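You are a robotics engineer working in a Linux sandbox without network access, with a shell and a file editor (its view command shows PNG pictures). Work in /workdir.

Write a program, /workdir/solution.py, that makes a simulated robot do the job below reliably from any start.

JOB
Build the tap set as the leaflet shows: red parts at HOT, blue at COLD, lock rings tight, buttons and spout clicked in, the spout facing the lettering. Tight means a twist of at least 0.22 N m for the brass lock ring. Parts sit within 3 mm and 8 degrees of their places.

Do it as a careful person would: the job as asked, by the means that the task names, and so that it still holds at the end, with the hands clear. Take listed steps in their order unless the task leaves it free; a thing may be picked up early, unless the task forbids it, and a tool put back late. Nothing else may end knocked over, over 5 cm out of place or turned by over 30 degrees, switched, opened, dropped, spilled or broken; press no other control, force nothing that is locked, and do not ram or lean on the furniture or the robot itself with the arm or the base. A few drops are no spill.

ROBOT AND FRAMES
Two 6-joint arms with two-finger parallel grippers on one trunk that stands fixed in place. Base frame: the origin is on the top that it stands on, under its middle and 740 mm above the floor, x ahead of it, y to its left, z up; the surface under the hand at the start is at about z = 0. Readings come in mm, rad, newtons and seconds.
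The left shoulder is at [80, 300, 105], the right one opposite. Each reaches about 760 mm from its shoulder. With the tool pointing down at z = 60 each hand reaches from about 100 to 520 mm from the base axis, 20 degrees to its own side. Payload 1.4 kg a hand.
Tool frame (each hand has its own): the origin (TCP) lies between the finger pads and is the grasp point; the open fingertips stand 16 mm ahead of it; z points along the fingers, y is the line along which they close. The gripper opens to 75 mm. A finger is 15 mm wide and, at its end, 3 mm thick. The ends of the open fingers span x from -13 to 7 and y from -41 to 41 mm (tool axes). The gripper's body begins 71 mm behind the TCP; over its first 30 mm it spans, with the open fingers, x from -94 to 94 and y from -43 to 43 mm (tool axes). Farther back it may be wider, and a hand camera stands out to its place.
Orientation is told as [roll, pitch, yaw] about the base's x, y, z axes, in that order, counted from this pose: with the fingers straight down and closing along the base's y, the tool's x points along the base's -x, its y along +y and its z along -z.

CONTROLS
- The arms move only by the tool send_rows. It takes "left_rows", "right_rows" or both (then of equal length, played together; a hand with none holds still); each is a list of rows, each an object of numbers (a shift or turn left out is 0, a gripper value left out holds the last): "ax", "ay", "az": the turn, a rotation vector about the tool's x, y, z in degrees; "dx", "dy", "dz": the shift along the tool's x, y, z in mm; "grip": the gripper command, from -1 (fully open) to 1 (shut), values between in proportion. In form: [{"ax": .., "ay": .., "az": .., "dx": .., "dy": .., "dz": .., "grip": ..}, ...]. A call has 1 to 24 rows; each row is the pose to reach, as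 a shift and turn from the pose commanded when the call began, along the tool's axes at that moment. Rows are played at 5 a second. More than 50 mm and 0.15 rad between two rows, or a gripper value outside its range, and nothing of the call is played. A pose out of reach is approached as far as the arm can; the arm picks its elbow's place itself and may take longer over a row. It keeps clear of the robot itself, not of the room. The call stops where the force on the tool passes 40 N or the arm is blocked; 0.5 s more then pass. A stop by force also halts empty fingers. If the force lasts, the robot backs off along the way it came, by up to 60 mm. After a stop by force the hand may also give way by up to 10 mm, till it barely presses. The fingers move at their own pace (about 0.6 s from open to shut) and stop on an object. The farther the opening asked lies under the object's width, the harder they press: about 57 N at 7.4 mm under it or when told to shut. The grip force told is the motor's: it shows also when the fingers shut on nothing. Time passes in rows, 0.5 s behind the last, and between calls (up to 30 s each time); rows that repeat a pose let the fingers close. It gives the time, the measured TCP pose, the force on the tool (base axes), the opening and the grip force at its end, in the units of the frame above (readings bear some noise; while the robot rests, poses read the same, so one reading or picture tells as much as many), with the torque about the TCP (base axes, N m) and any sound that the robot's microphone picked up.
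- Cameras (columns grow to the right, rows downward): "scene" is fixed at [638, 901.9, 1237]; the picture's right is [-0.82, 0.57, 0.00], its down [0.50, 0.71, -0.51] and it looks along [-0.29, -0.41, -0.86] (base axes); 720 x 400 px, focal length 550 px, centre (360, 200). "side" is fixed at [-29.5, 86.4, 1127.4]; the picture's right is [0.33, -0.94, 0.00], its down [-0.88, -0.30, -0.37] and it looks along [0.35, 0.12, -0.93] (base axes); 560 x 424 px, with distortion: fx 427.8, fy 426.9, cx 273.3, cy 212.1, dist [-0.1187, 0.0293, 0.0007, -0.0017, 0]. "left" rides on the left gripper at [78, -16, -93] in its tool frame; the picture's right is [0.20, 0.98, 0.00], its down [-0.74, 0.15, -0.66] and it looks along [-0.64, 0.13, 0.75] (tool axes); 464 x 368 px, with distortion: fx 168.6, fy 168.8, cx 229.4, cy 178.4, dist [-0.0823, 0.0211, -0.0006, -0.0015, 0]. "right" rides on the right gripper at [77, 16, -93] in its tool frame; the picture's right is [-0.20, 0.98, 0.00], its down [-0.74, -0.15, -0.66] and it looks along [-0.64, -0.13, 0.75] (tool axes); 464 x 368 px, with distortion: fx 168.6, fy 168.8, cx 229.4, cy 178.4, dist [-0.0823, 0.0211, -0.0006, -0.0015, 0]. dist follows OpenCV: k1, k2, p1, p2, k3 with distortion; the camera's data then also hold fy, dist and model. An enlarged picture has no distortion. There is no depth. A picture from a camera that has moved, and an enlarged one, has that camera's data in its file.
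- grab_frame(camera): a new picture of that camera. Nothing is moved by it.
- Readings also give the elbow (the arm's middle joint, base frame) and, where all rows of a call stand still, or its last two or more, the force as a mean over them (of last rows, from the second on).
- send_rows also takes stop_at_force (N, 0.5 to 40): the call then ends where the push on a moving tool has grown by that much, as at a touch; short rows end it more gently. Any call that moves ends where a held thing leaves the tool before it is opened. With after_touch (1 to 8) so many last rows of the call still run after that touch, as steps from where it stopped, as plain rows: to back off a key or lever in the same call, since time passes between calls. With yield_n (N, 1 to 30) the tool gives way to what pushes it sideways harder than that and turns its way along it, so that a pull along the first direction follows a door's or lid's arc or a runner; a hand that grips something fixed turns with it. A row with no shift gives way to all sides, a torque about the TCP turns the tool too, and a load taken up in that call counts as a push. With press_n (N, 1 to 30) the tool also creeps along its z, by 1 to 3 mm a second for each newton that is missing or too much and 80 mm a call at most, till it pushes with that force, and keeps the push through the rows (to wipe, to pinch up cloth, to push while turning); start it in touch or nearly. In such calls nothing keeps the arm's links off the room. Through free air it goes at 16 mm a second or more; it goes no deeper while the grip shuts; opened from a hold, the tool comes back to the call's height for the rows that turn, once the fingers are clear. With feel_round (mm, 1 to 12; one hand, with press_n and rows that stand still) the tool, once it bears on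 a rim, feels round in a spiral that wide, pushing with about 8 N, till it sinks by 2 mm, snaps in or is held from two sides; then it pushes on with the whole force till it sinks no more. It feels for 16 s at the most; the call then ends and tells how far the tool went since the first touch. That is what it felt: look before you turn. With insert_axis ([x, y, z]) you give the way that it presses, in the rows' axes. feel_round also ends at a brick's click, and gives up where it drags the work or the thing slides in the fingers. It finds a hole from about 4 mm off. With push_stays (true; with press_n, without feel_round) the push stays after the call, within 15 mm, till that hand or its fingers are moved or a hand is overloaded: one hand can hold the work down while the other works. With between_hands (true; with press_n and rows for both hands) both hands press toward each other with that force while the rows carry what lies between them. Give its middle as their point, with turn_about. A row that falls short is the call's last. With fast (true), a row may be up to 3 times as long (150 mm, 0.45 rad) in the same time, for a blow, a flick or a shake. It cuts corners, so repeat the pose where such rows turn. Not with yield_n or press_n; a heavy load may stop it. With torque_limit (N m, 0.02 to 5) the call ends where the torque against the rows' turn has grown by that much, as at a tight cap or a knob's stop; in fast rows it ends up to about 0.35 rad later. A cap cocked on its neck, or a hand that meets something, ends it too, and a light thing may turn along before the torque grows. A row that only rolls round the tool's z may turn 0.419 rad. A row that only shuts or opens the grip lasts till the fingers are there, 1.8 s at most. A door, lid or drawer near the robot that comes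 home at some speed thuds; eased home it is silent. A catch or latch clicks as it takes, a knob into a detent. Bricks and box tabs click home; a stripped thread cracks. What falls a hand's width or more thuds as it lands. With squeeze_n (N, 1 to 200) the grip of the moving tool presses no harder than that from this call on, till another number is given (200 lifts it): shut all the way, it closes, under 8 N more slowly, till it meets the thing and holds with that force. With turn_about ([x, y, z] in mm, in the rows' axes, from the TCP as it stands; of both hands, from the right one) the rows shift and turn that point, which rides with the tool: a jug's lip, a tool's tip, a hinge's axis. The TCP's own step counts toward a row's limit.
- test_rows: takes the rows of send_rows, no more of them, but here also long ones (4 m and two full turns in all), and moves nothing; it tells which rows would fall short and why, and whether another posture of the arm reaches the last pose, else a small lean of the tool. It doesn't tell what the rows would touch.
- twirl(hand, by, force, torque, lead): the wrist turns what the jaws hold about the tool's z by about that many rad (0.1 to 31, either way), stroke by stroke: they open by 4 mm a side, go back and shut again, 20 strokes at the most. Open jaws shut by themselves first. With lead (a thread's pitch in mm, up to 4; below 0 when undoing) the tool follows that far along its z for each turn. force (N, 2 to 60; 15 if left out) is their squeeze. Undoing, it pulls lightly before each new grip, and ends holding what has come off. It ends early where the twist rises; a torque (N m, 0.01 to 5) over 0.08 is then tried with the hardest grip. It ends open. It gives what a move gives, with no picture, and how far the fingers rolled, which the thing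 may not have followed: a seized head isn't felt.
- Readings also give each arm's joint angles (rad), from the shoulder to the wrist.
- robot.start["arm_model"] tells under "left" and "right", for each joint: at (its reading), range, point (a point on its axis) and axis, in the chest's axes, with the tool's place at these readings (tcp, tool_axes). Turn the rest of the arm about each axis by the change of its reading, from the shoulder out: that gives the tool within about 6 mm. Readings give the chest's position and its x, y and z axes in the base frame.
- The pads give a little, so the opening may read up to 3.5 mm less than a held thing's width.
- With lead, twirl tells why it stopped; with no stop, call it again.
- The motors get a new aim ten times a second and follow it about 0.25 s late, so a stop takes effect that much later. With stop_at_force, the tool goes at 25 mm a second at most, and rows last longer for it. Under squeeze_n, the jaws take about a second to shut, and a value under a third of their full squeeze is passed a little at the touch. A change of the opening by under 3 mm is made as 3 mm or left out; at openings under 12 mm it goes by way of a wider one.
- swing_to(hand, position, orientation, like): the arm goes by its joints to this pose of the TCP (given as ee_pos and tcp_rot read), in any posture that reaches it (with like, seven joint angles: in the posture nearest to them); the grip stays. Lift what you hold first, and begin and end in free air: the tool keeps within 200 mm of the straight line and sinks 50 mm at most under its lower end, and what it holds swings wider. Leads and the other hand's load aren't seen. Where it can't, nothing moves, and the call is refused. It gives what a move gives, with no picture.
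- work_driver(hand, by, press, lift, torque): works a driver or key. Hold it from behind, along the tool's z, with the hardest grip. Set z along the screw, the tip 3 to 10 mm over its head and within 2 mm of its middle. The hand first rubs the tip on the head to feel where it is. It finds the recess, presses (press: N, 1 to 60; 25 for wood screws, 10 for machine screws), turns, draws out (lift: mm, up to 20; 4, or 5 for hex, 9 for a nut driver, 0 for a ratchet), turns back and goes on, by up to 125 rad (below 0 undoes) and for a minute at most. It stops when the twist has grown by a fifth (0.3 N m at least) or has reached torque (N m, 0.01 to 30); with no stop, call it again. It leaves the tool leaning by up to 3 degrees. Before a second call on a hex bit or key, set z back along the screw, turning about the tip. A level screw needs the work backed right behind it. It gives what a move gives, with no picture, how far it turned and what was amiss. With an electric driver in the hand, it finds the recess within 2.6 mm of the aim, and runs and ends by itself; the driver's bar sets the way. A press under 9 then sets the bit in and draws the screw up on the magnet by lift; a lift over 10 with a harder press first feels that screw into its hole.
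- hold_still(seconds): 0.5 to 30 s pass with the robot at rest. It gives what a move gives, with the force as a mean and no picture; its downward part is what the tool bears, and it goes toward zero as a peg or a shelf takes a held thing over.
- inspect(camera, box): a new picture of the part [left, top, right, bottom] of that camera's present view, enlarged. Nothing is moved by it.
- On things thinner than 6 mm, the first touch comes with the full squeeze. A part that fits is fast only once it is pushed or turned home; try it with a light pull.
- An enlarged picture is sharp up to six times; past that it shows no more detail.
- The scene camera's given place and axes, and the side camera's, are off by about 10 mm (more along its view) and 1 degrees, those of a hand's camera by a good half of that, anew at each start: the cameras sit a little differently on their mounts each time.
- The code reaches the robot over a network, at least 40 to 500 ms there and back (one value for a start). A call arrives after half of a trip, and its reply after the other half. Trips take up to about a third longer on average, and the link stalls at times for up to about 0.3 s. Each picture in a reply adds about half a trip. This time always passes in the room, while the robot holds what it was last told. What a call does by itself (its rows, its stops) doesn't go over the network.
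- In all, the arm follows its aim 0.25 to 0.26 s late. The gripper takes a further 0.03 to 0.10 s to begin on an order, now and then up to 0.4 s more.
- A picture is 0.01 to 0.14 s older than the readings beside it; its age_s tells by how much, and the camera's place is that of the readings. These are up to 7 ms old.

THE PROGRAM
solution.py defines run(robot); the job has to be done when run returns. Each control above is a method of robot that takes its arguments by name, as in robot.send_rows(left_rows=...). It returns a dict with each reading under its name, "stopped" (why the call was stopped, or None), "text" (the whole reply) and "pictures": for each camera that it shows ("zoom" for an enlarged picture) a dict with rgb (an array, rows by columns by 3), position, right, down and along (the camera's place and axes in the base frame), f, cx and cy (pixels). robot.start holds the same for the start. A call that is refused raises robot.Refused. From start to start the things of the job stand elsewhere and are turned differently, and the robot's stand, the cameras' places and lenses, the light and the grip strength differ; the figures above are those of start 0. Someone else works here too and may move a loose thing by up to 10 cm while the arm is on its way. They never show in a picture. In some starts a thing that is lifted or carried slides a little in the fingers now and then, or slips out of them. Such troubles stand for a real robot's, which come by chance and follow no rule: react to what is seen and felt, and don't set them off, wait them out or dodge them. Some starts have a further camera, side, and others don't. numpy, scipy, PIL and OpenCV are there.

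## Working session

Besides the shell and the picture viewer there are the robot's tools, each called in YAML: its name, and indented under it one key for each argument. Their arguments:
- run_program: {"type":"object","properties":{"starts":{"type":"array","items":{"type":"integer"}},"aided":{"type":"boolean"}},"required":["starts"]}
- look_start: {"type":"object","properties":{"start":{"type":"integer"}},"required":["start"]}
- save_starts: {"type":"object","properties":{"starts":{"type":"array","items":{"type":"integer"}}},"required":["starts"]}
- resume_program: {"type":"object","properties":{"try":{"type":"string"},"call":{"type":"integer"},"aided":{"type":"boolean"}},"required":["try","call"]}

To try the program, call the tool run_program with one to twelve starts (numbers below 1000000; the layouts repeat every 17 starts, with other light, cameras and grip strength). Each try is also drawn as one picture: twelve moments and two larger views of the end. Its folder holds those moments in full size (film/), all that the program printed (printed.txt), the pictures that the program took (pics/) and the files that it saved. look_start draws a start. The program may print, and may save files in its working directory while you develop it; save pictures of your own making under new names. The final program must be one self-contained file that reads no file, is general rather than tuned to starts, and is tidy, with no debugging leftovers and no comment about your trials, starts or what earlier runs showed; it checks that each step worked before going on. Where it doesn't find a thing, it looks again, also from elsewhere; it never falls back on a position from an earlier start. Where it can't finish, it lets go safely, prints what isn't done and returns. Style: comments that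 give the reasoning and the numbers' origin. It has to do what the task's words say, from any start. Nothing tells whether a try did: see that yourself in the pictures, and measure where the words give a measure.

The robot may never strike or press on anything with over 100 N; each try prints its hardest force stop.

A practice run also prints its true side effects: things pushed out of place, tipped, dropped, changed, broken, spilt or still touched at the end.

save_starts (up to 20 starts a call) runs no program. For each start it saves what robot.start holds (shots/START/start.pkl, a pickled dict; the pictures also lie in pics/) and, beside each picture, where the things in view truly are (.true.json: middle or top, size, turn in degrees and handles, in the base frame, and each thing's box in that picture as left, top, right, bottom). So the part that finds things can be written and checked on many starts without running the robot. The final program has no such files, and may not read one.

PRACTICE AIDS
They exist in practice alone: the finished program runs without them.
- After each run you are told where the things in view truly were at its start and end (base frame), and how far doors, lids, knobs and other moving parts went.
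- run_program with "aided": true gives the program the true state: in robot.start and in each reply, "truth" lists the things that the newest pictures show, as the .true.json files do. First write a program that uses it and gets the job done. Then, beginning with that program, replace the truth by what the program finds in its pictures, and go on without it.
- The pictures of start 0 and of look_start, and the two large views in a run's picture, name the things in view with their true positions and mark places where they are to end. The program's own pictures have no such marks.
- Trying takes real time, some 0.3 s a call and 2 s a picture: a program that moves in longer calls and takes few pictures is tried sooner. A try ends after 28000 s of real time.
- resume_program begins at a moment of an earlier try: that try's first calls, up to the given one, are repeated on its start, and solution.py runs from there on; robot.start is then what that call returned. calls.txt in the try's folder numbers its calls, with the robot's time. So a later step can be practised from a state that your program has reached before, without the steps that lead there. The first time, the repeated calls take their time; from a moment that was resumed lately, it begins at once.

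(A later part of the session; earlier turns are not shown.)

```bash
cd /workdir; cat src/c_fit.py src/d_colour.py src/e_room.py
```

```text
# ----------------------------------------------------------------------------------------------
# Fitting a shape to the edges in pictures
# ----------------------------------------------------------------------------------------------

GOOD_FIT = 0.42      # the share of a shape's edges that a right fit finds is 0.5 to 0.8, a wrong one mostly under 0.35
RANDOM = np.random.default_rng(0)


def slopes(view):
    """The picture's change along its columns and rows, in lightness and two colour channels."""
    if not hasattr(view, 'slopes'):
        lab = cv2.cvtColor(view.rgb.astype(np.float32) / 255, cv2.COLOR_RGB2Lab)
        lab = cv2.GaussianBlur(lab, (0, 0), 0.9)
        view.slopes = [cv2.Sobel(lab, cv2.CV_32F, dx, 1 - dx, ksize=3) / 8 for dx in (1, 0)]
        view.grain = np.median(norm(view.slopes[0][::3, ::3], axis=-1))
    return view.slopes


def sample(image, pixels):
    flat = pixels.reshape(-1, 1, 2).astype(np.float32)
    parts = [cv2.remap(image, flat[k:k + 30000], None, cv2.INTER_LINEAR) for k in range(0, len(flat), 30000)]
    return np.concatenate(parts).reshape(pixels.shape[:-1] + image.shape[2:])


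def look_up(view, image, pixels, *layer):
    column, row = np.moveaxis(np.clip(np.round(pixels), 0, view.size - 1).astype(int), -1, 0)
    return image[(*layer, row, column)]


def contrast(view, pixels, normals):
    """From 0 to 1: how clearly an edge with this normal runs through these pixels (None: through each)."""
    gx, gy = (g if pixels is None else sample(g, pixels) for g in slopes(view))
    nx, ny = normals[..., :1], normals[..., 1:]
    across, along = (np.sqrt(np.einsum('...i,...i', g, g)) for g in (gx * nx + gy * ny, gy * nx - gx * ny))
    clear = np.maximum(across - along - 1.5 * view.grain, 0)
    return clear / (clear + 2.0), across      # 2 Lab units a pixel: a weak but plain edge


def in_sight(view, points, others):
    """Which points lie in the picture and behind none of the others, given as (shape, pose)."""
    seen = view.inside(view.project(points))
    for shape, pose in others:
        back = inv(pose)
        seen[seen] = ~shape.hides(carry(back, view.eye), carry(back, points[seen]))
    return seen


def edge_normals(view, points, tangents):
    pixels = view.project(points)
    t = unit(view.project(points + 0.1 * tangents) - pixels)
    return pixels, np.stack([-t[..., 1], t[..., 0]], axis=-1)


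class Marks:
    """A shape's edges as one view should show them, and the picture's edges near each of them."""

    def __init__(self, shape, pose, view, reach, others=()):
        self.view = view
        spacing = max(2.5 / view.scale(carry(pose, shape.middle)), shape.radius / 45)
        numbers, along = shape.edges(carry(inv(pose), view.eye), spacing)
        seen = in_sight(view, carry(pose, shape.marks(numbers, along)[0]), others)
        self.numbers, self.along, self.spacing = numbers[seen], along[seen], spacing
        self.points, tangents = shape.marks(self.numbers, self.along)
        world = carry(pose, self.points)
        self.pixels, self.normals = edge_normals(view, world, tangents @ pose[:3, :3].T)
        self.scale = view.focal[0] / ((world - view.eye) @ view.pose[:3, 2])      # pixels a millimetre
        self.spread = np.hypot(reach * self.scale, 0.6)[:, None]
        self.offsets = self.strength = np.zeros((0, 1))
        if seen.any():
            span = min(3 * self.spread.max(), 40.0)
            steps = np.arange(-span, span, 0.7)
            clear, slope = contrast(view, self.pixels[:, None] + steps[:, None] * self.normals[:, None], self.normals[:, None])
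            a, b, c = slope[:, :-2], slope[:, 1:-1], slope[:, 2:]
            self.offsets = steps[1:-1] + 0.7 * np.clip((a - c) / np.minimum(2 * (a - 2 * b + c), -1e-6), -0.5, 0.5)
            self.strength = np.where((b > a) & (b >= c), clear[:, 1:-1], 0)

    def moves(self, pose, points=None):
        """How far each mark crosses its edge, in pixels, when the shape takes this pose."""
        world = carry(pose, self.points if points is None else points)
        return np.sum((self.view.project(world) - self.pixels) * self.normals, axis=-1)

    def match(self, moves):
        """For each mark the mean offset of the edges near it, and from 0 to 1 how sure that match is."""
        weights = self.strength * np.exp(-0.5 * ((self.offsets - moves[:, None]) / self.spread) ** 2)
        total = weights.sum(axis=1)
        return (weights * self.offsets).sum(axis=1) / (total + 1e-9), total / (total + 0.15)

    @property
    def weights(self):
        # Marks within some 3 mm share their errors: 0.1 mm of the shape and 0.4 pixels of the picture.
        return min(self.spacing / 3, 1) / ((0.1 * self.scale) ** 2 + 0.4 ** 2)


class Fit:
    """The pose in which a shape's edges lie on those of the pictures, near a guess.

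    slack gives the guess's errors (3 mm and 3 degrees along the shape's own axes, or a 6 x 6 matrix of
    their inverse covariance); reaches the distances in mm over which edges are matched, pass by pass.
    """

    def __init__(self, shape, guess, views, slack, reaches=(1.5, 0.8, 0.4, 0.2), others=(), past_hand=True):
        prior = np.diag(1 / np.square(slack)) if np.ndim(slack) == 1 else slack
        nudges = np.array([step(v) for v in 0.05 * np.eye(6)])
        self.pose = guess
        for reach in reaches:
            self.marks = [Marks(shape, self.pose, view, reach, [*others, *view.own() * past_hand]) for view in views]
            jacobians = [m.moves(self.pose @ nudges).T / 0.05 for m in self.marks]
            x, back = np.zeros(6), gap(self.pose, guess)
            for _ in range(6):
                self.information, pull, hits = np.zeros((6, 6)), prior @ back, []
                for m, J in zip(self.marks, jacobians):
                    offsets, sure = m.match(J @ x)
                    weighted = J.T * sure * m.weights
                    self.information += weighted @ J
                    pull += weighted @ offsets
                    hits.append(sure)
                x = np.linalg.solve(self.information + prior, pull)
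            self.pose = self.pose @ step(x)
        hits = np.concatenate(hits)
        self.count, self.quality = len(hits), hits.sum() / (len(hits) + 5)
        self.errors = np.sqrt(np.diag(inv(self.information + prior)))


def finest(fits):
    return max(fits, key=lambda fit: fit.quality)


def edge_scores(shape, pose, offsets, view, tolerance, others=()):
    """For each shift of the pose (mm, base axes): the mean contrast within a tolerance (mm) of its edges."""
    scale = view.scale(carry(pose, shape.middle))
    points, tangents = shape.marks(*shape.edges(carry(inv(pose), view.eye), max(3 / scale, shape.radius / 20)))
    seen = in_sight(view, carry(pose, points), others)
    points = carry(pose, points[seen])
    normals = edge_normals(view, points, tangents[seen] @ pose[:3, :3].T)[1]
    sectors = np.round(heading(normals) / 22.5).astype(int) % 8
    pixels = view.project(points + offsets[:, None])
    values = look_up(view, edge_maps(view, int(min(tolerance * scale, 12))), pixels, sectors) * view.inside(pixels)
    return values.sum(axis=1) / (len(points) + 5)


def best_fit(shape, guesses, offsets, view, slack, tolerance=0.8, others=(), tries=2):
    """The best of the fits that begin where the guesses, shifted by the offsets, meet the most edges."""
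    found = []
    for guess in guesses:
        scores = edge_scores(shape, guess, offsets, view, tolerance, [*others, *view.own()])
        found.append((scores.max(), shift(*offsets[scores.argmax()]) @ guess))
    reaches = tolerance * np.array([1.6, 1.0, 0.6])
    starts = sorted(found, key=lambda pair: -pair[0])[:tries]
    return finest(Fit(shape, pose, [view], slack, (*reaches, 0.3, 0.2), others) for _, pose in starts)


def likeliest_fit(shape, guess, about, spread, view, others=()):
    """The best fit near a guess that may be off by a step of about this spread at the frame 'about'. Fits are
    begun at random, farther out if none is good; a pose that is less likely has to fit better."""
    to_shape = lever(inv(about) @ guess)
    slack, fits = inv(to_shape @ np.diag(spread) ** 2 @ to_shape.T), []

    def merit(fit):
        return fit.quality - 0.035 * norm(gap(about, fit.pose @ inv(guess) @ about) / spread)

    for width in (1.0, 2.0, 3.5):
        for size in np.linspace(0, width, int(20 + shape.radius)):
            start = about @ step(RANDOM.normal(size=6) * spread * size) @ inv(about) @ guess
            fits.append(Fit(shape, start, [view], slack, shape.radius ** 0.5 * np.array([0.35, 0.2, 0.1, 0.05]), others))
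        if max(fits, key=merit).quality > GOOD_FIT + 0.13:
            break
    return Fit(shape, max(fits, key=merit).pose, [view], slack, (0.5, 0.3, 0.2), others)


def edge_maps(view, radius):
    """For eight directions of an edge, the best contrast within this many pixels."""
    maps = view.__dict__.setdefault('edge_maps', {})
    if 0 not in maps:
        normals = turn('z', np.arange(8) * 22.5)[:, :2, 0].astype(np.float32)
        maps[0] = np.array([contrast(view, None, normal)[0] for normal in normals])
    if radius not in maps:
        disc = cv2.getStructuringElement(cv2.MORPH_ELLIPSE, (2 * radius + 1,) * 2)
        maps[radius] = np.array([cv2.dilate(m, disc) for m in maps[0]])
    return maps[radius]


def grid(*spans):
    """All combinations of the values from -extent to extent, for each (extent, spacing)."""
    return np.array(list(itertools.product(*(np.arange(-(e // s), e // s + 1) * s for e, s in spans))), float)
# ----------------------------------------------------------------------------------------------
# Colours
# ----------------------------------------------------------------------------------------------

def tones(view):
    """Warmth (red against blue), greenness and lightness of each pixel. As logarithms, shade has no
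    effect on the first two."""
    if not hasattr(view, 'tones'):
        r, g, b = np.moveaxis(np.log(cv2.GaussianBlur(view.rgb.astype(np.float32), (0, 0), 0.8) + 8), -1, 0)
        view.tones = np.stack([r - b, g - (r + b) / 2, (r + g + b) / 3], axis=-1)
    return view.tones


def coloured(view, material):
    """The pixels that may show this material. Warmth and greenness are about 1.0 and -0.4 for red, -0.8
    and -0.1 for blue, 0.8 and 0.2 for brass, 0.4 and 0.14 for gold, and near 0 for the table and chrome."""
    warm, green, _ = np.moveaxis(tones(view), -1, 0)
    if material == RED:
        return (warm > 0.35) & (green < -0.14)
    if material == BLUE:
        return warm < -0.45
    if material in (BRASS, GOLD):
        return (warm > 0.22) & (green > 0.12 * warm)
    return (warm > 0.3) & (np.abs(green) < 0.15) if material == WOOD else np.abs(warm) < 0.35


def appearance(view, shape, pose, others):
    """How much of a shape's near side is in sight, and the share of the right colour on that one of its
    materials which has the least."""
    points, faces = shape.scatter(900)
    eye, materials = carry(inv(pose), view.eye), shape.materials[faces]
    near = (np.sum(unit(eye - points) * shape.normals[faces], axis=1) > 0.3) & ~shape.hides(eye, points)
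    points = carry(pose, points)
    seen = near & in_sight(view, points, others)
    pixels = view.project(points)
    picks = [(m, seen & (materials == m)) for m in set(materials) - {DARK}]
    shares = [look_up(view, coloured(view, m), pixels[pick]).mean() for m, pick in picks if pick.sum() > 4]
    return seen.sum() / near.sum(), min(shares, default=0.0)


def blobs(view, mask, z):
    """The patches of a mask: their middles (base frame) if they lie at height z, and their widths in mm."""
    count, labels, stats, middles = cv2.connectedComponentsWithStats(mask.astype(np.uint8))
    keep = (stats[:, cv2.CC_STAT_AREA] >= 6) & (np.arange(count) > 0)
    if not keep.any():
        return np.zeros((0, 3)), np.zeros(0)
    places = view.at_height(middles[keep], z)
    depth = (places - view.eye) @ view.pose[:3, 2]
    # Toward the picture's rim a pixel covers less of a thing than at its centre.
    areas = stats[keep, cv2.CC_STAT_AREA] * (depth / view.focal[0]) ** 2 * depth / norm(places - view.eye, axis=1)
    return places, np.sqrt(areas * 4 / np.pi)
# ----------------------------------------------------------------------------------------------
# Room to move
# ----------------------------------------------------------------------------------------------

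@functools.lru_cache(64)
def cloud(shape, spacing):
    return shape.scatter(int(shape.areas.sum() / spacing ** 2))[0]


def dense(shape, pose):
    return carry(pose, cloud(shape, 1.2 if shape.radius < 180 else 2.5))


@functools.lru_cache(64)
def hand_cloud(opening):
    """Points on the hand, densest at the fingertips, which come nearest to things."""
    corners = prism(HULL, DARK).skins[0][0][1:-1]
    rails = [np.linspace(a, b, n).reshape(-1, 3) for a, b, n in zip(corners[:-1], corners[1:], (2, 12, 7, 2))]
    tip = np.linspace(corners[-2:, :2].reshape(-1, 3), corners[-2:, :1:-1].reshape(-1, 3), 2).reshape(-1, 3)
    finger = np.vstack([*rails, tip, corners.mean(axis=1)]) + [0, opening / 2, 0]
    # The bulky parts count 4 mm larger than they are, since they are farther from what the camera measures.
    bulk = [shape.middle + (shape.high - shape.low + 8) / 2 * grid((1, 0.5), (1, 0.5), (1, 1)) for shape in (BODY, CAMERA, WRIST)]
    return np.vstack([finger, finger * [1, -1, 1], *bulk])


class Heights:
    """The height of whatever stands at each place, for keeping clear of it."""

    CELL, CORNER, SIZE = 2.0, np.array([-300.0, -1100.0]), (650, 1100)

    def __init__(self, things, below=np.inf):
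        self.maps = {0: np.zeros(self.SIZE, np.float32)}
        for shape, pose in things:
            points = dense(shape, pose)
            points = points[points[:, 2] < below]
            np.maximum.at(self.maps[0], self.cells(points), points[:, 2].astype(np.float32))

    def cells(self, points):
        index = np.clip(((points[..., :2] - self.CORNER) / self.CELL).astype(int), 0, np.subtract(self.SIZE, 1))
        return index[..., 0], index[..., 1]

    def at(self, points, margin):
        """The greatest height within this margin of each point."""
        if margin not in self.maps:
            disc = cv2.getStructuringElement(cv2.MORPH_ELLIPSE, (2 * int(margin / self.CELL) + 1,) * 2)
            self.maps[margin] = cv2.dilate(self.maps[0], disc)
        return self.maps[margin][self.cells(points)]

    def distances(self, points):
        """How far each point is, along the table, from the nearest thing."""
        return self.CELL * cv2.distanceTransform((self.maps[0] == 0).astype(np.uint8), cv2.DIST_L2, 5)[self.cells(points)]

    def clearance(self, poses, points, margin):
        """For each pose, how far the lowest of the points stays over what is within the margin."""
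        placed = carry(poses, points)
        return np.min(placed[..., 2] - self.at(placed, margin), axis=-1)

    def shows(self, eyes, points):
        """Whether nothing stands between each eye and each point."""
        ways = unit(eyes[..., None, :] - points)
        return np.all([self.at(p, 2) <= p[..., 2] + 2 for p in (points + ways * d for d in (8, 16, 28, 42, 60, 80, 110, 150))], axis=0)


class Undercut:
    """Heights for fingertips that may reach under the deck's plate, which begins 39 mm over the table."""

    def __init__(self, heights, things):
        self.high, self.low = heights, Heights(things, 37)

    def at(self, points, margin):
        return np.where(points[..., 2] < 33, self.low.at(points, margin), self.high.at(points, margin))


class Cover:
    """What the known things hide in a view, in cells of 0.01 rad, with a rim of one cell for their errors."""

    def __init__(self, view, things):
        self.view, self.cell = view, view.focal[0] / 100
        self.depth = np.full((view.size[::-1] / self.cell).astype(int) + 1, 1e4, np.float32)
        points = np.vstack([dense(*thing) for thing in things])
        pixels = view.project(points)
        seen = view.inside(pixels, 0)
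        np.minimum.at(self.depth, self.cells(pixels[seen]), norm(points[seen] - view.eye, axis=1).astype(np.float32))
        self.depth = cv2.erode(self.depth, np.ones((3, 3)))

    def cells(self, pixels):
        index = (np.clip(pixels, 0, self.view.size - 1) / self.cell).astype(int)
        return index[..., 1], index[..., 0]

    def shows(self, points, pixels):
        return self.view.inside(pixels) & (norm(points - self.view.eye, axis=-1) < self.depth[self.cells(pixels)] + 12)


def arm_depths(arm, poses, heights):
    """For each pose of the hand, how deep the arm's links (35 mm in radius) reach into what stands below them."""
    bones = arm.bones(poses)
    return np.max(heights.at(bones, 36) + 35 - bones[..., 2], axis=-1)


def plan_route(arm, goal, heights, points, unseen):
    """True poses from where the arm is to the goal that keep these points (tool axes) and the arm well clear, also
    of parts not yet seen, which may stand 'unseen' mm high."""
    def depths(poses, margin):
        return np.maximum(-heights.clearance(poses, points, margin), arm_depths(arm, poses, heights))

    ends = np.array([arm.pose, goal])
    a, b = joints = arm.joints(ends)
    folded = arm.joints(arm.around(0, 200, 270, 35))
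    shares = np.r_[0:1:6j, 1.08:1.92:13j, 2:3:6j]
    refused = []
    for boldness in (1, 2, 3):
        # Two waypoints: each end drawn some way toward a high, folded posture, and a little at random.
        draws = RANDOM.random((160, 2, 8))
        draws[0, :, :2] = 0
        vias = joints + draws[..., :1] * (folded - joints) * [0, 1, 1, 1, 0.7, 0]
        vias += boldness * draws[..., 1:2] * (draws[..., 2:] - 0.5) * [20, 30, 30, 30, 20, 0]
        vias[1:] = np.clip(vias[1:], *(arm.limits + [8, -8]).T)
        knots = np.concatenate([np.tile(a, (len(vias), 1, 1)), vias, np.tile(b, (len(vias), 1, 1))], axis=1)
        poses = arm.chain(np.maximum(1 - np.abs(shares[:, None] - np.arange(4)), 0) @ knots)[0]
        lengths = norm(np.diff(carry(poses, [(0, 0, 0), (0, 0, -150)]), axis=1), axis=-1).mean(axis=-1)
        # The arm trails and cuts corners by up to 20 mm.
        lack = (np.maximum(depths(poses, 6) + 10, 0) + 0.15 * np.maximum(depths(poses, 24) + 10, 0) + 0.5 * np.maximum(5 - arm.room(poses), 0)
                + 0.03 * np.maximum(unseen + 10 - lowest(poses, points), 0))
        costs = np.sum(lengths * (1 + (lack[:, 1:] + lack[:, :-1]) / 2), axis=1)
        ways = [np.concatenate([arm.joint_way(A, B) for A, B in zip(best[:-1], best[1:])]) for best in arm.chain(knots[np.argsort(costs)[:5]])[0]]
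        ways = [way for way in ways if depths(way, 6).max() < max(depths(ends, 6).max() + 3, 0)]
        for way in ways:
            if arm.allows(way):
                return way
        refused += ways
    if refused:      # the robot then leaves out only what it must
        return refused[0]
    raise Trouble('the %s arm finds no free way' % arm.name)
```

```bash
cd /workdir; cat src/f_calib.py src/f_search.py
```

```text
# ----------------------------------------------------------------------------------------------
# Calibration
# ----------------------------------------------------------------------------------------------

# Likely sizes of an arm's errors, in the order of Arm.set_errors: the camera's (from the robot's
# description), the motors' zeros (the wrist's are the largest), and the joints' give.
LIKELY_ERRORS = np.array([4, 4, 7, 0.6, 0.6, 0.6, 0.7, 0.4, 0.4, 3, 3, 3, 0.15, 0.15, 0.5, 0.7, 30, 30, 10, 0.7, 1.0])


def box_round(view, points, rim=12):
    """The smallest box of the picture's proportions that holds those of the points that are in view."""
    pixels = view.project(points)
    pixels = pixels[view.inside(pixels, -20)]
    if not len(pixels):
        raise Trouble('the place to look at is out of view')
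    low, high = pixels.min(axis=0) - rim, pixels.max(axis=0) + rim
    half = view.size / 2 * np.clip(np.max((high - low) / view.size), 1 / 6, 0.95)      # sharp up to six times
    middle = np.clip((low + high) / 2, half, view.size - half)
    return np.r_[middle - half, middle + half]


def zoom_on(arm, shape, poses, margin):
    """An enlarged picture that holds a shape in any of these poses, with a margin in mm."""
    points = carry(poses, cloud(shape, shape.radius / 6)).reshape(-1, 1, 3)
    return arm.zoom(box_round(arm.lens(), (points + margin * np.vstack([np.eye(3), -np.eye(3)])).reshape(-1, 3), 6))


class Calibration:
    """Finds the arms' errors and the deck's place from sightings of the fingertips and of the deck."""

    def __init__(self, arms):
        self.arms, self.deck, self.fingers, self.sightings = arms, None, {}, []

    def see_fingers(self, arm):
        tips = fingers(round(arm.opening, 1), 4)
        view = arm.zoom(box_round(arm.lens(), carry(arm.pose, cloud(fingers(round(arm.opening, 1), 3), 3.0)), 25))
        offsets = grid((16, 2), (16, 2), (28, 4)) @ view.pose[:3, :3].T      # four times the likely error
        found = offsets[np.argmax(edge_scores(tips, view.hand, offsets, view, 1.2))]
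        fit = Fit(tips, shift(*found) @ view.hand, [view], [4, 4, 4, 0.7, 0.7, 0.7], past_hand=False)
        if fit.quality < 0.55:
            return False
        self.fingers[arm] = inv(view.pose) @ fit.pose
        self.solve()
        return True

    def add(self, view, fit):
        # Besides the fit's own error, the joints' play moves the deck by some 0.4 mm and 0.15 degrees.
        spread = inv(fit.information + 0.01 * np.eye(6)) * 4 + np.diag([0.4, 0.4, 0.4, 0.15, 0.15, 0.12]) ** 2
        self.sightings.append((view.arm, view.read, inv(view.pose) @ fit.pose, np.linalg.cholesky(inv(spread)).T))
        if self.deck is None:
            self.deck = shift(*fit.pose[:2, 3], DECK_HEIGHT) @ turn('z', heading(fit.pose[:, 0]))
        self.solve()

    def solve(self):
        def misfit(x):
            deck = shift(x[0], x[1], DECK_HEIGHT) @ turn('z', x[2])
            parts = []
            for arm, errors in zip(self.arms, x[3:].reshape(2, -1)):
                arm.set_errors(errors)
                # However the motors are off, the fingertips start within some millimetres of their reading.
                parts += [errors / LIKELY_ERRORS, gap(arm.first, arm.true_pose(arm.first))[:3] / 5]
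                if arm in self.fingers:
                    parts.append(gap(arm.mount @ self.fingers[arm], np.eye(4)) / [0.3, 0.3, 0.3, 0.4, 0.4, 0.4])
                own = [s[1:] for s in self.sightings if s[0] is arm]
                if own:
                    reads, seen, weights = map(np.array, zip(*own))
                    parts.append((weights @ gap(arm.true_pose(reads) @ arm.mount @ seen, deck)[..., None]).ravel())
            return np.concatenate(parts)

        place = np.zeros(3) if self.deck is None else np.r_[self.deck[:2, 3], heading(self.deck[:, 0])]
        self.result = least_squares(misfit, np.concatenate([place, *(arm.errors for arm in self.arms)]), loss='soft_l1', f_scale=2.0)
        x = self.result.x
        misfit(x)
        if self.sightings:
            self.deck = shift(x[0], x[1], DECK_HEIGHT) @ turn('z', x[2])
# ----------------------------------------------------------------------------------------------
# Telling things in pictures
# ----------------------------------------------------------------------------------------------

def climb(score, poses, about, spread):
    """The best poses, best first, that random steps lead to from these. The steps turn about a point of the
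    shape and shrink from the given spread; score(poses, size) is told their size, from 1 down."""
    scores = score(poses, 1.0)
    for kept, size in ((400, 1.0), (300, 0.8), (150, 0.6), (80, 0.45), (40, 0.3), (20, 0.2), (10, 0.12)):
        steps = RANDOM.normal(size=(kept, 6000 // kept, 6)) * spread * size
        steps[:, 0] = 0
        tried = poses[np.argsort(-scores)[:kept], None] @ shift(*about) @ step(steps) @ shift(*-np.array(about))
        scores = score(tried.reshape(-1, 4, 4), size).reshape(kept, -1)
        poses, scores = tried[np.arange(kept), scores.argmax(axis=1)], scores.max(axis=1)
    return poses[np.argsort(-scores)]


def deck_guesses(view):
    """Poses of the deck for any three brass patches that stand evenly in a row."""
    places, widths = blobs(view, coloured(view, BRASS) & (tones(view)[..., 0] > 0.6), DECK_HEIGHT + 7)
    places = places[(widths > 16) & (widths < 42) & (norm(places - view.eye, axis=1) < 600)]
    for (a, b), c, half in itertools.product(itertools.combinations(places, 2), places, (90, 270)):
        if abs(norm(a - b) - 2 * SEAT_PITCH) < 40 and norm(c - (a + b) / 2) < 12:
            yield shift(*((a + b + c) / 3 - 7 * UP)) @ turn('z', heading(b - a) + half)


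def lettering(view, deck):
    """Above 0 if the lettering in front of the outer seats is red toward the deck's +y and blue toward its -y."""
    marks, total = grid((8, 1), (12, 1), (0, 1)) + [-44, 0, 0], 0
    for side in (1, -1):
        pixels = view.project(carry(deck @ shift(y=side * SEAT_PITCH), marks))
        red, blue = (np.sum(look_up(view, coloured(view, colour), pixels) * view.inside(pixels)) for colour in (RED, BLUE))
        total += side * (red - blue)
    return total


def find_leaflet(covers, deck):
    """The leaflet stands behind the deck and is much lighter than the table: its pose and that contrast,
    from pairs of points just inside and outside its foot and the lower parts of its sides."""
    x, slope = np.linspace(-195, 195, 14), np.array([0, 0.575, 0.818])
    pairs = [((u, -96.5, 0) + 9 * slope, (u, -106, 0)) for u in x]
    pairs += [((side * 201, -96.5, 0) + up * slope, (side * 219, -96.5, 0) + up * slope) for side in (-1, 1) for up in (15, 30, 45, 60, 75, 90)]

    def score(poses, size):
        points, total = carry(poses, np.reshape(pairs, (-1, 3))), 0
        for cover in covers:
            pixels = cover.view.project(points)
            light, seen = look_up(cover.view, tones(cover.view)[..., 2], pixels), cover.shows(points, pixels)
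            total += np.mean(np.clip(light[:, ::2] - light[:, 1::2], -0.3, 0.3) * seen[:, ::2] * seen[:, 1::2], axis=1)
        return total / len(covers)

    x, y, yaw = RANDOM.uniform([140, -450, -130], [480, 450, -50], (30000, 3)).T
    best = climb(score, shift(deck[0, 3] + x, deck[1, 3] + y) @ turn('z', yaw), (0, -96.5, 0), [25, 5, 0, 0, 0, 2.5])[0]
    return best, score(best[None], 0)[0]


TUBE = np.concatenate([shift(z=[5, 14, 34, 47, 60, 73]), along_spout(np.arange(5, 145, 19)), along_spout(SPOUT_ARC) @ shift(z=[4, 10])])
TUBE_RADII = np.r_[8.9, 8.9, [10.5] * 12, 12, 12]


def spouts_on(view, ray, count=50000):
    """Poses of the spout with some part of its tube on this ray, lying flat or leaning on something."""
    yaws, rolls = RANDOM.uniform(0, 360, (2, count))
    rolls = np.where(np.arange(count) % 3, rolls, rolls // 180 * 180 + RANDOM.normal(0, 8, count))
    poses = turn('z', yaws) @ turn('x', RANDOM.normal(90, 14, count)) @ turn('z', rolls)
    points = carry(poses, TUBE[:, :3, 3])
    anchors = points[np.arange(count), RANDOM.integers(len(TUBE), size=count)]
    heights = anchors[:, 2] - points[..., 2].min(axis=1) + 9 + RANDOM.exponential(4, count)
    return shift(*(view.on_ray(ray, heights) - anchors).T) @ poses


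def find_standing(holder, view, others):
    """The best fit of the spout standing in one of the block's three holes, where it leans a little to its nozzle."""
    holes = holder @ shift(y=[-68, 0, 68], z=HOLE_FLOOR)
    guesses = (holes[:, None] @ turn('z', np.arange(0, 360, 5)) @ turn('y', -2)).reshape(-1, 4, 4)
    return best_fit(SPOUT.shape, guesses, grid((10, 2), (10, 2), (8, 8)), view, [3, 3, 3, 3, 3, 5], 1.5, others, tries=4)


def find_spout(cover, heights, poses, spread=1.0):
    """The best poses of the spout near these, and the score of the first: edges along both sides of its
    tube, gold at both its ends, and none of it inside the table or another thing."""
    view = cover.view
    gold = coloured(view, GOLD).astype(np.float32)

    def score(poses, size):
        points = carry(poses, TUBE[:, :3, 3])
        scale = view.scale(np.median(points[:, 8], axis=0))
        sight = unit(points - view.eye)
        aside = np.cross(TUBE[:, :3, 2] @ np.swapaxes(poses[:, :3, :3], 1, 2), sight)
        one, other = (view.project(points + side * TUBE_RADII[:, None] * unit(aside)) for side in (1, -1))
        sectors, middles = np.round(heading(one - other) / 22.5).astype(int) % 8, (one + other) / 2
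        maps, seen = edge_maps(view, int(min(3.5 * size * scale + 0.5, 12))), cover.shows(points, middles)
        a, b = look_up(view, maps, one, sectors), look_up(view, maps, other, sectors)
        colour = np.where(seen, look_up(view, cv2.GaussianBlur(gold, (0, 0), (2 + 3 * size) * scale), middles), 0.25)
        # Seen end-on, or with one leg behind the other, several places on the tube would claim the same pixels.
        edges = np.mean(np.where(seen, (a + b + np.minimum(a, b)) / 3, 0.15) * norm(aside, axis=-1), axis=1)
        apart = np.clip(np.abs(np.sum(poses[:, :3, 1] * sight[:, 8], axis=1)) / 0.3, 0.5, 1)
        floors = heights.at(points, 0) * (np.arange(len(TUBE)) > 1)      # the spigot may stand in a hole
        free = points[..., 2] - floors - TUBE_RADII
        misplaced = 0.08 * np.clip(-free - 5, 0, 15).mean(axis=1) + 0.01 * np.maximum(free.min(axis=1) - 8, 0)
        return apart * (edges + 0.3 * colour[:, [0, 1, -2, -1]].mean(axis=1)) - 0.1 * colour[:, 3:-3].mean(axis=1) - misplaced

    poses = climb(score, poses, SPOUT.shape.middle, spread * np.array([4, 6, 4, 6, 4, 6]))
    return poses, score(poses[:1], 0.12)[0]


def refit_spout(cover, heights, guess, others):
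    """The best fit of the spout within some 10 mm and 10 degrees of a guess."""
    about = shift(*SPOUT.shape.middle)
    poses = find_spout(cover, heights, guess @ about @ step(RANDOM.normal(size=(8000, 6)) * 5) @ inv(about), 0.6)[0]
    return finest(Fit(SPOUT.shape, pose, [cover.view], [4] * 6, (2, 1.2, 0.7, 0.4), others) for pose in poses[:3])


def find_resting(kind, rest, view, ray, level, others, span=21.0):
    """The best fit of a thing that rests in this way on a surface, with its middle near this ray."""
    place = view.on_ray(ray, level + carry(rest, kind.shape.middle)[2])
    period = kind.period if abs(rest[2, 2]) > 0.99 else 360
    guesses = shift(*place[:2], level) @ turn('z', np.arange(0, period or 1, 6 if kind is BLOCK else 10)) @ rest
    stride = span / 14
    tilt = 0.08 if kind is BLOCK else 1.0 if rest[2, 2] > 0.99 else 4.0      # the block's long edges would outvote a weaker hold
    return best_fit(kind.shape, guesses, grid((span, stride), (span, stride), (0, 1)), view, [3, 3, 3, tilt, tilt, 5], 0.8 * stride, others)
```

```bash
cd /workdir; cat src/g_bench.py
```

```text
# ----------------------------------------------------------------------------------------------
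# What is known of the table, and the choice of grips
# ----------------------------------------------------------------------------------------------

POLE = (lathe([(0, 0), (50, 0), (50, 30), (38, 30), (38, 70), (0, 70)], DARK)
        + lathe([(0, 0), (24, 0), (24, 530), (0, 530)], DARK).moved(shift(z=55) @ turn('y', -18)))
FOOT = block(-38, 38, -102, 102, 0, 4, DARK) + lathe([(0, 4), (38, 4), (38, 150), (0, 150)], DARK)
HOVER, LIFT = 45.0, 35.0      # mm: where a part is looked at before the grip, and how far it is raised after it


def tightness(arm, tools, opening=40.0):
    """The cost of being near the end of the arm's range."""
    room = arm.room(tools, opening)
    return np.where(room > 0.5, np.maximum(15 - room, 0) + 30 * np.maximum(5 - room, 0), np.inf)


def seat_opening(kind):
    """How wide the fingers open to let a part go on its seat. The spout then leans over by some 7 mm."""
    return 55.0 if kind is SPOUT else opening_for(kind.grips.widths.max())


def raised(arm, tools):
    """The poses after lifting: straight up, and also back where the arm is at full stretch."""
    up = shift(z=LIFT) @ tools
    return np.where((arm.room(up) > 3)[..., None, None], up, up @ shift(z=-30))


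def backed(arm, tools, distance):
    """The poses after drawing the open fingers off a part: along themselves, or more upward where the arm would
    fold up too far. That is by 40 degrees at most, the slope of a finger's back, which else would hook the spout."""
    slopes = np.multiply.outer([0, 1], np.clip(np.degrees(np.arctan2(tools[..., 2, 0], -tools[..., 2, 2])), -40, 40))
    along, upward = arm.room(tools @ turn('y', -slopes) @ shift(z=-HOVER) @ turn('y', slopes))
    slope = np.where((along < 12) & (upward > along + 2), slopes[1], 0)
    return tools @ turn('y', -slope) @ shift(z=-np.multiply.outer(distance, np.ones_like(slope))) @ turn('y', slope)


class Bench:
    def __init__(self, robot):
        self.link = Link(robot)
        self.arms = [Arm(self.link, name) for name in ('left', 'right')]
        self.main = self.deck = None      # the arm nearer to the deck fits all parts; the other passes it the far ones
        self.things, self.hot_side = [], 0
        self.busy = None           # the arm at work and the part that it deals with
        self.failed_grips = []     # (arm, pose of the tool)
        self.lost = []             # things that are no longer where they were, but may still be near there

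    def other(self, arm):
        return self.arms[arm is self.arms[0]]

    def choose(self, main):
        self.main = main
        for arm in self.arms:
            self.other(arm).neighbour = arm.skeleton(self.parked(arm))

    def standing(self, without=None):
        """All that stands on the table, as (shape, pose)."""
        loads = [arm.load for arm in self.arms]
        found = [(POLE, np.eye(4))] + [(FOOT, shift(*arm.base[:2])) for arm in self.arms]
        found += [(thing.shape, thing.pose) for thing in self.things if thing is not without and thing not in loads]
        return found + [(DECK, self.deck)] * (self.deck is not None)

    def parked(self, arm):
        """Where an arm waits. The main arm swings outward, so the other can get at parts close to its foot."""
        return arm.around(95, 340, 260, 30) if arm is self.main else arm.around(0, 190, 260, 30)

    def within_reach(self, points):
        """The part of the table that is searched: round the main arm, and up to the other arm's foot."""
        near = [norm(points[..., :2] - arm.base[:2], axis=-1) < 660 for arm in self.arms]
        return (near[0] | near[1]) & (points[..., 0] > -45) & (points[..., 1] * self.main.side > -345) & (points[..., 1] * self.main.side < 790)

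    def heights(self, arm, without=None):
        """What this arm has to keep clear of; that includes the other arm, parked."""
        other = self.other(arm)
        hand = self.parked(other)
        body = other.limbs(hand) + [(shape, hand) for shape in (fingers(75), BODY, CAMERA, WRIST)]
        return Heights(self.standing(without) + body + [(thing.shape, thing.pose) for thing in self.lost])

    @staticmethod
    def pose_costs(arm, tools, openings, heights, backs=(0,)):
        """A cost for each pose of the tool, about in degrees of lean, which also has to be free when the fingers
        are drawn off by the given distances. It is infinite where the pose cannot be taken and rises steeply
        before that, so that a plan still works if the part sits a little differently in the fingers."""
        costs = angle(tools[:, :3, 2], -UP) + 0.15 * np.abs(arm.joints(tools)[:, 5])      # little roll of the wrist
        openings = np.broadcast_to(openings, len(tools))
        for back, opening in itertools.product(backs, np.unique(openings)):
            left = np.flatnonzero(np.isfinite(costs) & (openings == opening))
            for part in np.array_split(left, len(left) // 1000 + 1):
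                poses = backed(arm, tools[part], back) if back else tools[part]
                sunk = arm_depths(arm, poses, heights)      # the links are rounder than their model
                costs[part] += tightness(arm, poses, opening) / (3 if back else 1) + np.where(sunk < 10, 8 * np.maximum(sunk + 3, 0), np.inf)
                fine = np.isfinite(costs[part])
                points = carry(poses[fine], hand_cloud(opening))
                depths = [np.max(heights.at(points, margin) - points[..., 2], axis=-1) for margin in (0, 2, 6, 14)]
                nearness = [60, 8, 3, 1] @ np.clip(np.add(depths, [[0.8], [0.8], [2.5], [0]]), 0, 10)
                costs[part[fine]] += np.where(depths[0] < 1.5, nearness, np.inf)
        return costs

    def grip_costs(self, arm, kind, poses, numbers, heights):
        """The cost of taking a part that lies in each of these poses by the grip of that number."""
        tools = poses @ kind.grips.before[numbers]
        costs, steep = np.full(len(tools), np.inf), angle(tools[:, :3, 2], -UP) < 61
        tools, numbers = tools[steep], numbers[steep]
        far = np.maximum(norm(tools[:, :2, 3] - arm.base[:2], axis=1) - 520, 0)      # friction spoils fine moves out there
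        costs[steep] = (kind.grips.costs[numbers] + 0.4 * far + tightness(arm, raised(arm, tools)) / 3
                        + self.pose_costs(arm, tools, kind.grips.openings[numbers], heights, (0, HOVER / 2, HOVER)))
        return costs

    def best_grips(self, arm, thing, extra=0.0):
        """The numbers of a thing's grips that this arm can make where the thing is now, and their costs, best
        first. They are tried in the order of their own costs (plus the extra ones) till there are enough."""
        grips, heights = thing.kind.grips, self.heights(arm, thing)
        tools, extra = thing.pose @ grips.before, np.broadcast_to(extra, len(grips.costs))
        least = grips.costs + extra + angle(tools[:, :3, 2], -UP)
        costs = np.full(len(least), np.inf)
        for part in np.array_split(np.argsort(least), len(least) // 2000 + 1):
            if np.sum(costs < least[part[0]] + 25) > 500 and norm(thing.middle[:2] - arm.base[:2]) > 160:
                break
            costs[part] = extra[part] + self.grip_costs(arm, thing.kind, thing.pose, part, heights)
        order = np.flatnonzero(np.isfinite(costs))
        costs[order] += self.penalties(arm, tools[order])
        order = order[np.argsort(costs[order])]
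        return order, costs[order]

    def penalties(self, arm, tools):
        """What these poses of the tool cost more for being like those in which a grip has failed."""
        total = np.zeros(len(tools))
        for failed in [tool for owner, tool in self.failed_grips if owner is arm and len(tools)]:
            apart = gap(failed, tools)
            total += 80 * np.exp(-(norm(apart[:, :3], axis=1) / 20) ** 2 - (norm(apart[:, 3:], axis=1) / 30) ** 2)
        return total

    def seat_costs(self, kind, y, grips, heights):
        """For each grip and each turn of the part on its seat, the cost of fitting it. The spout is turned
        home afterwards, which costs the more the farther it has to go."""
        tools = (self.deck @ shift(y=y) @ kind.turns @ grips[:, None]).reshape(-1, 4, 4)
        costs = tightness(self.main, shift(z=kind.over) @ tools) / 2
        left = np.isfinite(costs)
        costs[left] += self.pose_costs(self.main, shift(z=kind.home) @ tools[left], seat_opening(kind), heights, (0, 25))
        return costs.reshape(len(grips), -1) + (kind is SPOUT) * 0.1 * np.abs(heading(kind.turns[:, :, 0]))

    def direct_grip(self, thing, y):
        """The cost and the number of the best grip with which the main arm can both take a part and fit it."""
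        numbers, costs = self.best_grips(self.main, thing)
        heights, best = self.heights(self.main, thing), (np.inf, None)
        for first in range(0, min(len(numbers), 2400), 60):
            if costs[first] > best[0] - 10:
                break
            chosen = numbers[first:first + 60]
            totals = costs[first:first + 60] + 0.7 * self.seat_costs(thing.kind, y, thing.kind.grips.after[chosen], heights).min(axis=1)
            if totals.min() < best[0]:
                best = totals.min(), chosen[totals.argmin()]
        return best

    def fitting_grips(self, thing, y):
        """The numbers of some good grips with which a part could be taken off the table and fitted, and the
        costs of fitting it with them."""
        grips = thing.kind.grips
        steep = np.any([angle((rest @ grips.after)[:, :3, 2], -UP) < 55 for rest in thing.kind.rests[:1 + (thing.kind is SPOUT)]], axis=0)
        numbers = RANDOM.permutation(np.flatnonzero(steep & (grips.costs < 20)))[:800]
        costs = 0.7 * self.seat_costs(thing.kind, y, grips.after[numbers], self.heights(self.main, thing)).min(axis=1)
        best = np.argsort(costs)[:min(150, np.isfinite(costs).sum())]
        return numbers[best], costs[best]

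    def free_places(self, thing, heights, count=8000):
        """Random poses in which a part could rest on the table, clear of other things and of the arms' feet."""
        kind = thing.kind
        places = shift(RANDOM.uniform(130, 600, count), self.main.side * RANDOM.uniform(-250, 650, count))
        poses = places @ turn('z', RANDOM.uniform(0, 360, count)) @ np.array(kind.rests)[RANDOM.integers(len(kind.rests), size=count)]
        outline = carry(poses, cloud(kind.shape, kind.shape.radius / 3))
        spans = [norm(places[:, :2, 3] - arm.base[:2], axis=1) for arm in self.arms]
        return poses[(heights.at(outline, 24).max(axis=-1) == 0) & (np.min(spans, axis=0) > 250)]

    def prospects(self, thing, poses, numbers, costs):
        """What it would still cost to fit a part from each of these poses, going by twelve of its fitting grips.
        Where none of them can be made, at least being upright and near the main arm counts."""
        away = norm(poses[:, :2, 3] - self.main.base[:2], axis=1)
        least = 400 + 3 * angle(poses[:, :3, 2], UP) * (thing.kind is not SPOUT) + 0.5 * np.abs(away - 330)
        heights = self.heights(self.main, thing)
        for picks in RANDOM.integers(len(numbers), size=(12, len(poses))) if len(numbers) else ():
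            least = np.minimum(least, costs[picks] + self.grip_costs(self.main, thing.kind, poses, numbers[picks], heights))
        return least

    def resting_place(self, arm, thing, grips, costs, poses, prospects):
        """The best of these poses for the arm to set a part down in, with one of these grips: the cost of it
        all, the index of the grip and the pose."""
        heights = self.heights(arm, thing)
        places, picks = RANDOM.integers(len(poses), size=30000), RANDOM.integers(len(grips), size=30000)
        tools = poses[places] @ grips[picks]
        totals = costs[picks] + prospects[places] + np.where(tools[:, 2, 2] < -0.45, tightness(arm, shift(z=LIFT) @ tools) / 2, np.inf)
        best = np.argsort(totals + 0.7 * angle(tools[:, :3, 2], -UP))[:3000]
        totals = totals[best] + 0.7 * self.pose_costs(arm, tools[best], opening_for(thing.kind.grips.widths.max()), heights, (0, HOVER))
        return totals.min(), picks[best[totals.argmin()]], poses[places[best[totals.argmin()]]]

    def better_place(self, thing, y):
        """The best way to fit a part by setting it down elsewhere first: the cost of it all, the arm that moves
        it, the number of its grip and the part's new pose."""
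        poses = self.free_places(thing, self.heights(self.main, thing))
        prospects = self.prospects(thing, poses, *self.fitting_grips(thing, y))
        best = np.inf, None, None, None
        for arm in self.arms:
            numbers, costs = (values[:500] for values in self.best_grips(arm, thing))
            if len(numbers):
                total, k, pose = self.resting_place(arm, thing, thing.kind.grips.after[numbers], costs, poses, prospects)
                if total < best[0]:
                    best = total, arm, numbers[k], pose
        return best

    def way_up(self, thing, y):
        """The best way to right a part that has toppled, given as better_place gives it. The hand takes it leaning
        one way and sets it down leaning the other. The table leaves room for some 42 degrees each way, so a part
        that is upside down is first laid on its side, or is let go a little over the table."""
        kind, count, best = thing.kind, 24000, (np.inf, None, None, None)
        places = self.free_places(thing, self.heights(self.main, thing))[:, :2, 3]
        tilt, askew = angle(thing.pose[:3, 2], UP), 3 * angle(kind.grips.after[:, :3, 2], -UP)
        opening = opening_for(kind.grips.widths.max())
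        for arm in self.arms:
            numbers, costs = (values[:300] for values in self.best_grips(arm, thing, askew))
            if not len(numbers):
                continue
            picks, tilts = RANDOM.integers(len(numbers), size=count), np.clip(tilt - RANDOM.uniform(-5, 120, count), 0, tilt)
            grips = kind.grips.after[numbers[picks]]
            spots = shift(*places[RANDOM.integers(len(places), size=count)].T) @ turn('z', RANDOM.uniform(0, 360, count))
            # The line along which the fingers close stays level, and the part turns about it.
            poses = kind.grounded(spots @ turn('x', tilts) @ turn('z', 180 * RANDOM.integers(2, size=count) - heading(grips[:, :3, 1])))
            rests, drops = kind.falls[tilts.astype(int)], np.maximum(1.5 - lowest(poses @ grips, hand_cloud(opening)), 0)
            poses = shift(z=drops) @ poses
            totals = (costs - askew[numbers])[picks] + 3 * rests + 1.5 * np.abs(tilts - rests) + np.where(drops < 35, 4 * drops, np.inf)
            totals += tightness(arm, poses @ grips) + tightness(arm, shift(z=LIFT) @ poses @ grips) / 2
            left = np.argsort(totals)[:2500]
            totals = totals[left] + 0.7 * self.pose_costs(arm, poses[left] @ grips[left], opening, self.heights(arm, thing), (0, HOVER))
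            # The main hand should be able to take it again from the side of its top.
            again = spots[left] @ shift(z=30) @ turn('x', np.minimum(rests[left], 42))
            totals += np.min([self.pose_costs(self.main, again @ turn('z', spin) @ DOWN, opening, self.heights(self.main, thing)).clip(0, 150)
                              for spin in (90, -90)], axis=0)
            if totals.min() < best[0]:
                best = totals.min(), arm, numbers[picks[left[totals.argmin()]]], poses[left[totals.argmin()]]
        return best

    def slides(self, thing, radius, room):
        """The ways in which a part can be slid over the table to where it is less hemmed in: for each the frame
        with x along it, its length, and a cost for what still hems the part in then."""
        directions, lengths = np.reshape(list(itertools.product(range(0, 360, 10), (15, 30, 45))), (-1, 2)).T
        frames = shift(*thing.middle[:2]) @ turn('z', directions)
        ways = (frames[:, None] @ shift(np.outer(lengths, np.linspace(0, 1, 6))))[..., :3, 3]
        from_foot = np.min([norm(ways[..., :2] - arm.base[:2], axis=-1) for arm in self.arms], axis=0)
        # A part is easily taken 40 mm from other things and 150 mm from an arm's foot.
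        costs = 3 * np.maximum(40 + radius - room.high.distances(ways), 0) + 2 * np.maximum(150 - from_foot, 0)
        gaps = room.low.distances(ways) - radius
        good = (gaps.min(axis=1) >= min(gaps[0, 0], 4)) & (costs[:, -1] < costs[0, 0] - 15) & self.within_reach(ways[:, -1])
        return frames[good], lengths[good], costs[good, -1]

    def best_push(self, thing, count=12000):
        """The best way to slide a squat part out with a fingertip: the cost, the arm, the opening, the tool's
        pose behind the part, its way and the part's. It is pushed with one pad of the open hand, with the back of the shut
        fingers, or with the narrow sides of both as with a fork. The hand may tilt any way that makes room."""
        points, best = dense(thing.shape, thing.pose), (np.inf,)
        radius, height = norm((points - thing.middle)[:, :2], axis=1).max(), points[:, 2].max()
        room = Undercut(self.heights(self.main, thing), self.standing(thing))
        frames, lengths, rest = self.slides(thing, radius, room)
        if height > 45 or thing.kind is SPOUT or not len(frames):      # a taller part would topple, and one on the deck would fall
            return best
        # The opening, the place on the fingers that pushes, and the hand's heading from the push's.
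        wide = {min(round(2 * radius + extra), 75) for extra in (12, 35, 60)}
        modes = [(round(radius), 7.5, 0, 180)] + [(max(w, 0), 0, side * w / 2, side * 90) for w in (-4, *wide) for side in (1, -1)]
        openings, x, y, facings = np.array(modes)[RANDOM.integers(len(modes), size=count)].T
        picks, (aside, ahead) = RANDOM.integers(len(frames), size=count), RANDOM.uniform([-35, -25], [35, 35], (count, 2)).T
        slack = 3 + height * np.tan(np.radians(np.maximum(ahead + 9 * (openings == 0), 0)))      # a finger's back slopes by 9 degrees
        tools = frames[picks] @ shift(-radius - slack) @ turn('x', aside) @ turn('y', ahead) @ turn('z', facings) @ DOWN @ shift(-x, -y, 4 - TIP)
        raises = np.zeros(count)
        for opening in np.unique(openings):
            raises[openings == opening] = 1.5 - lowest(tools[openings == opening], hand_cloud(opening))
        tools, slides = shift(z=raises) @ tools, frames[picks, :3, 0] * lengths[picks, None]
        ways = slides + frames[picks, :3, 0] * slack[:, None]
        low = np.flatnonzero(raises < 8)      # pushed any higher, a button tips over
        for arm in self.arms:
            room.high = self.heights(arm, thing)
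            costs = rest[picks[low]] + 0.7 * self.pose_costs(arm, tools[low], openings[low], room, (0, 9, HOVER / 2, HOVER))
            left = np.argsort(costs)[:300]
            costs, left = costs[left], low[left]
            for share, backs in ((0.5, (0,)), (1, (0, HOVER / 2, HOVER))):
                costs += 0.3 * self.pose_costs(arm, shift(*share * ways[left].T) @ tools[left], openings[left], room, backs)
            costs += self.penalties(arm, tools[left])
            if costs.min() < best[0]:
                k = left[costs.argmin()]
                best = costs.min(), arm, openings[k], tools[k], ways[k], slides[k]
        return best
```

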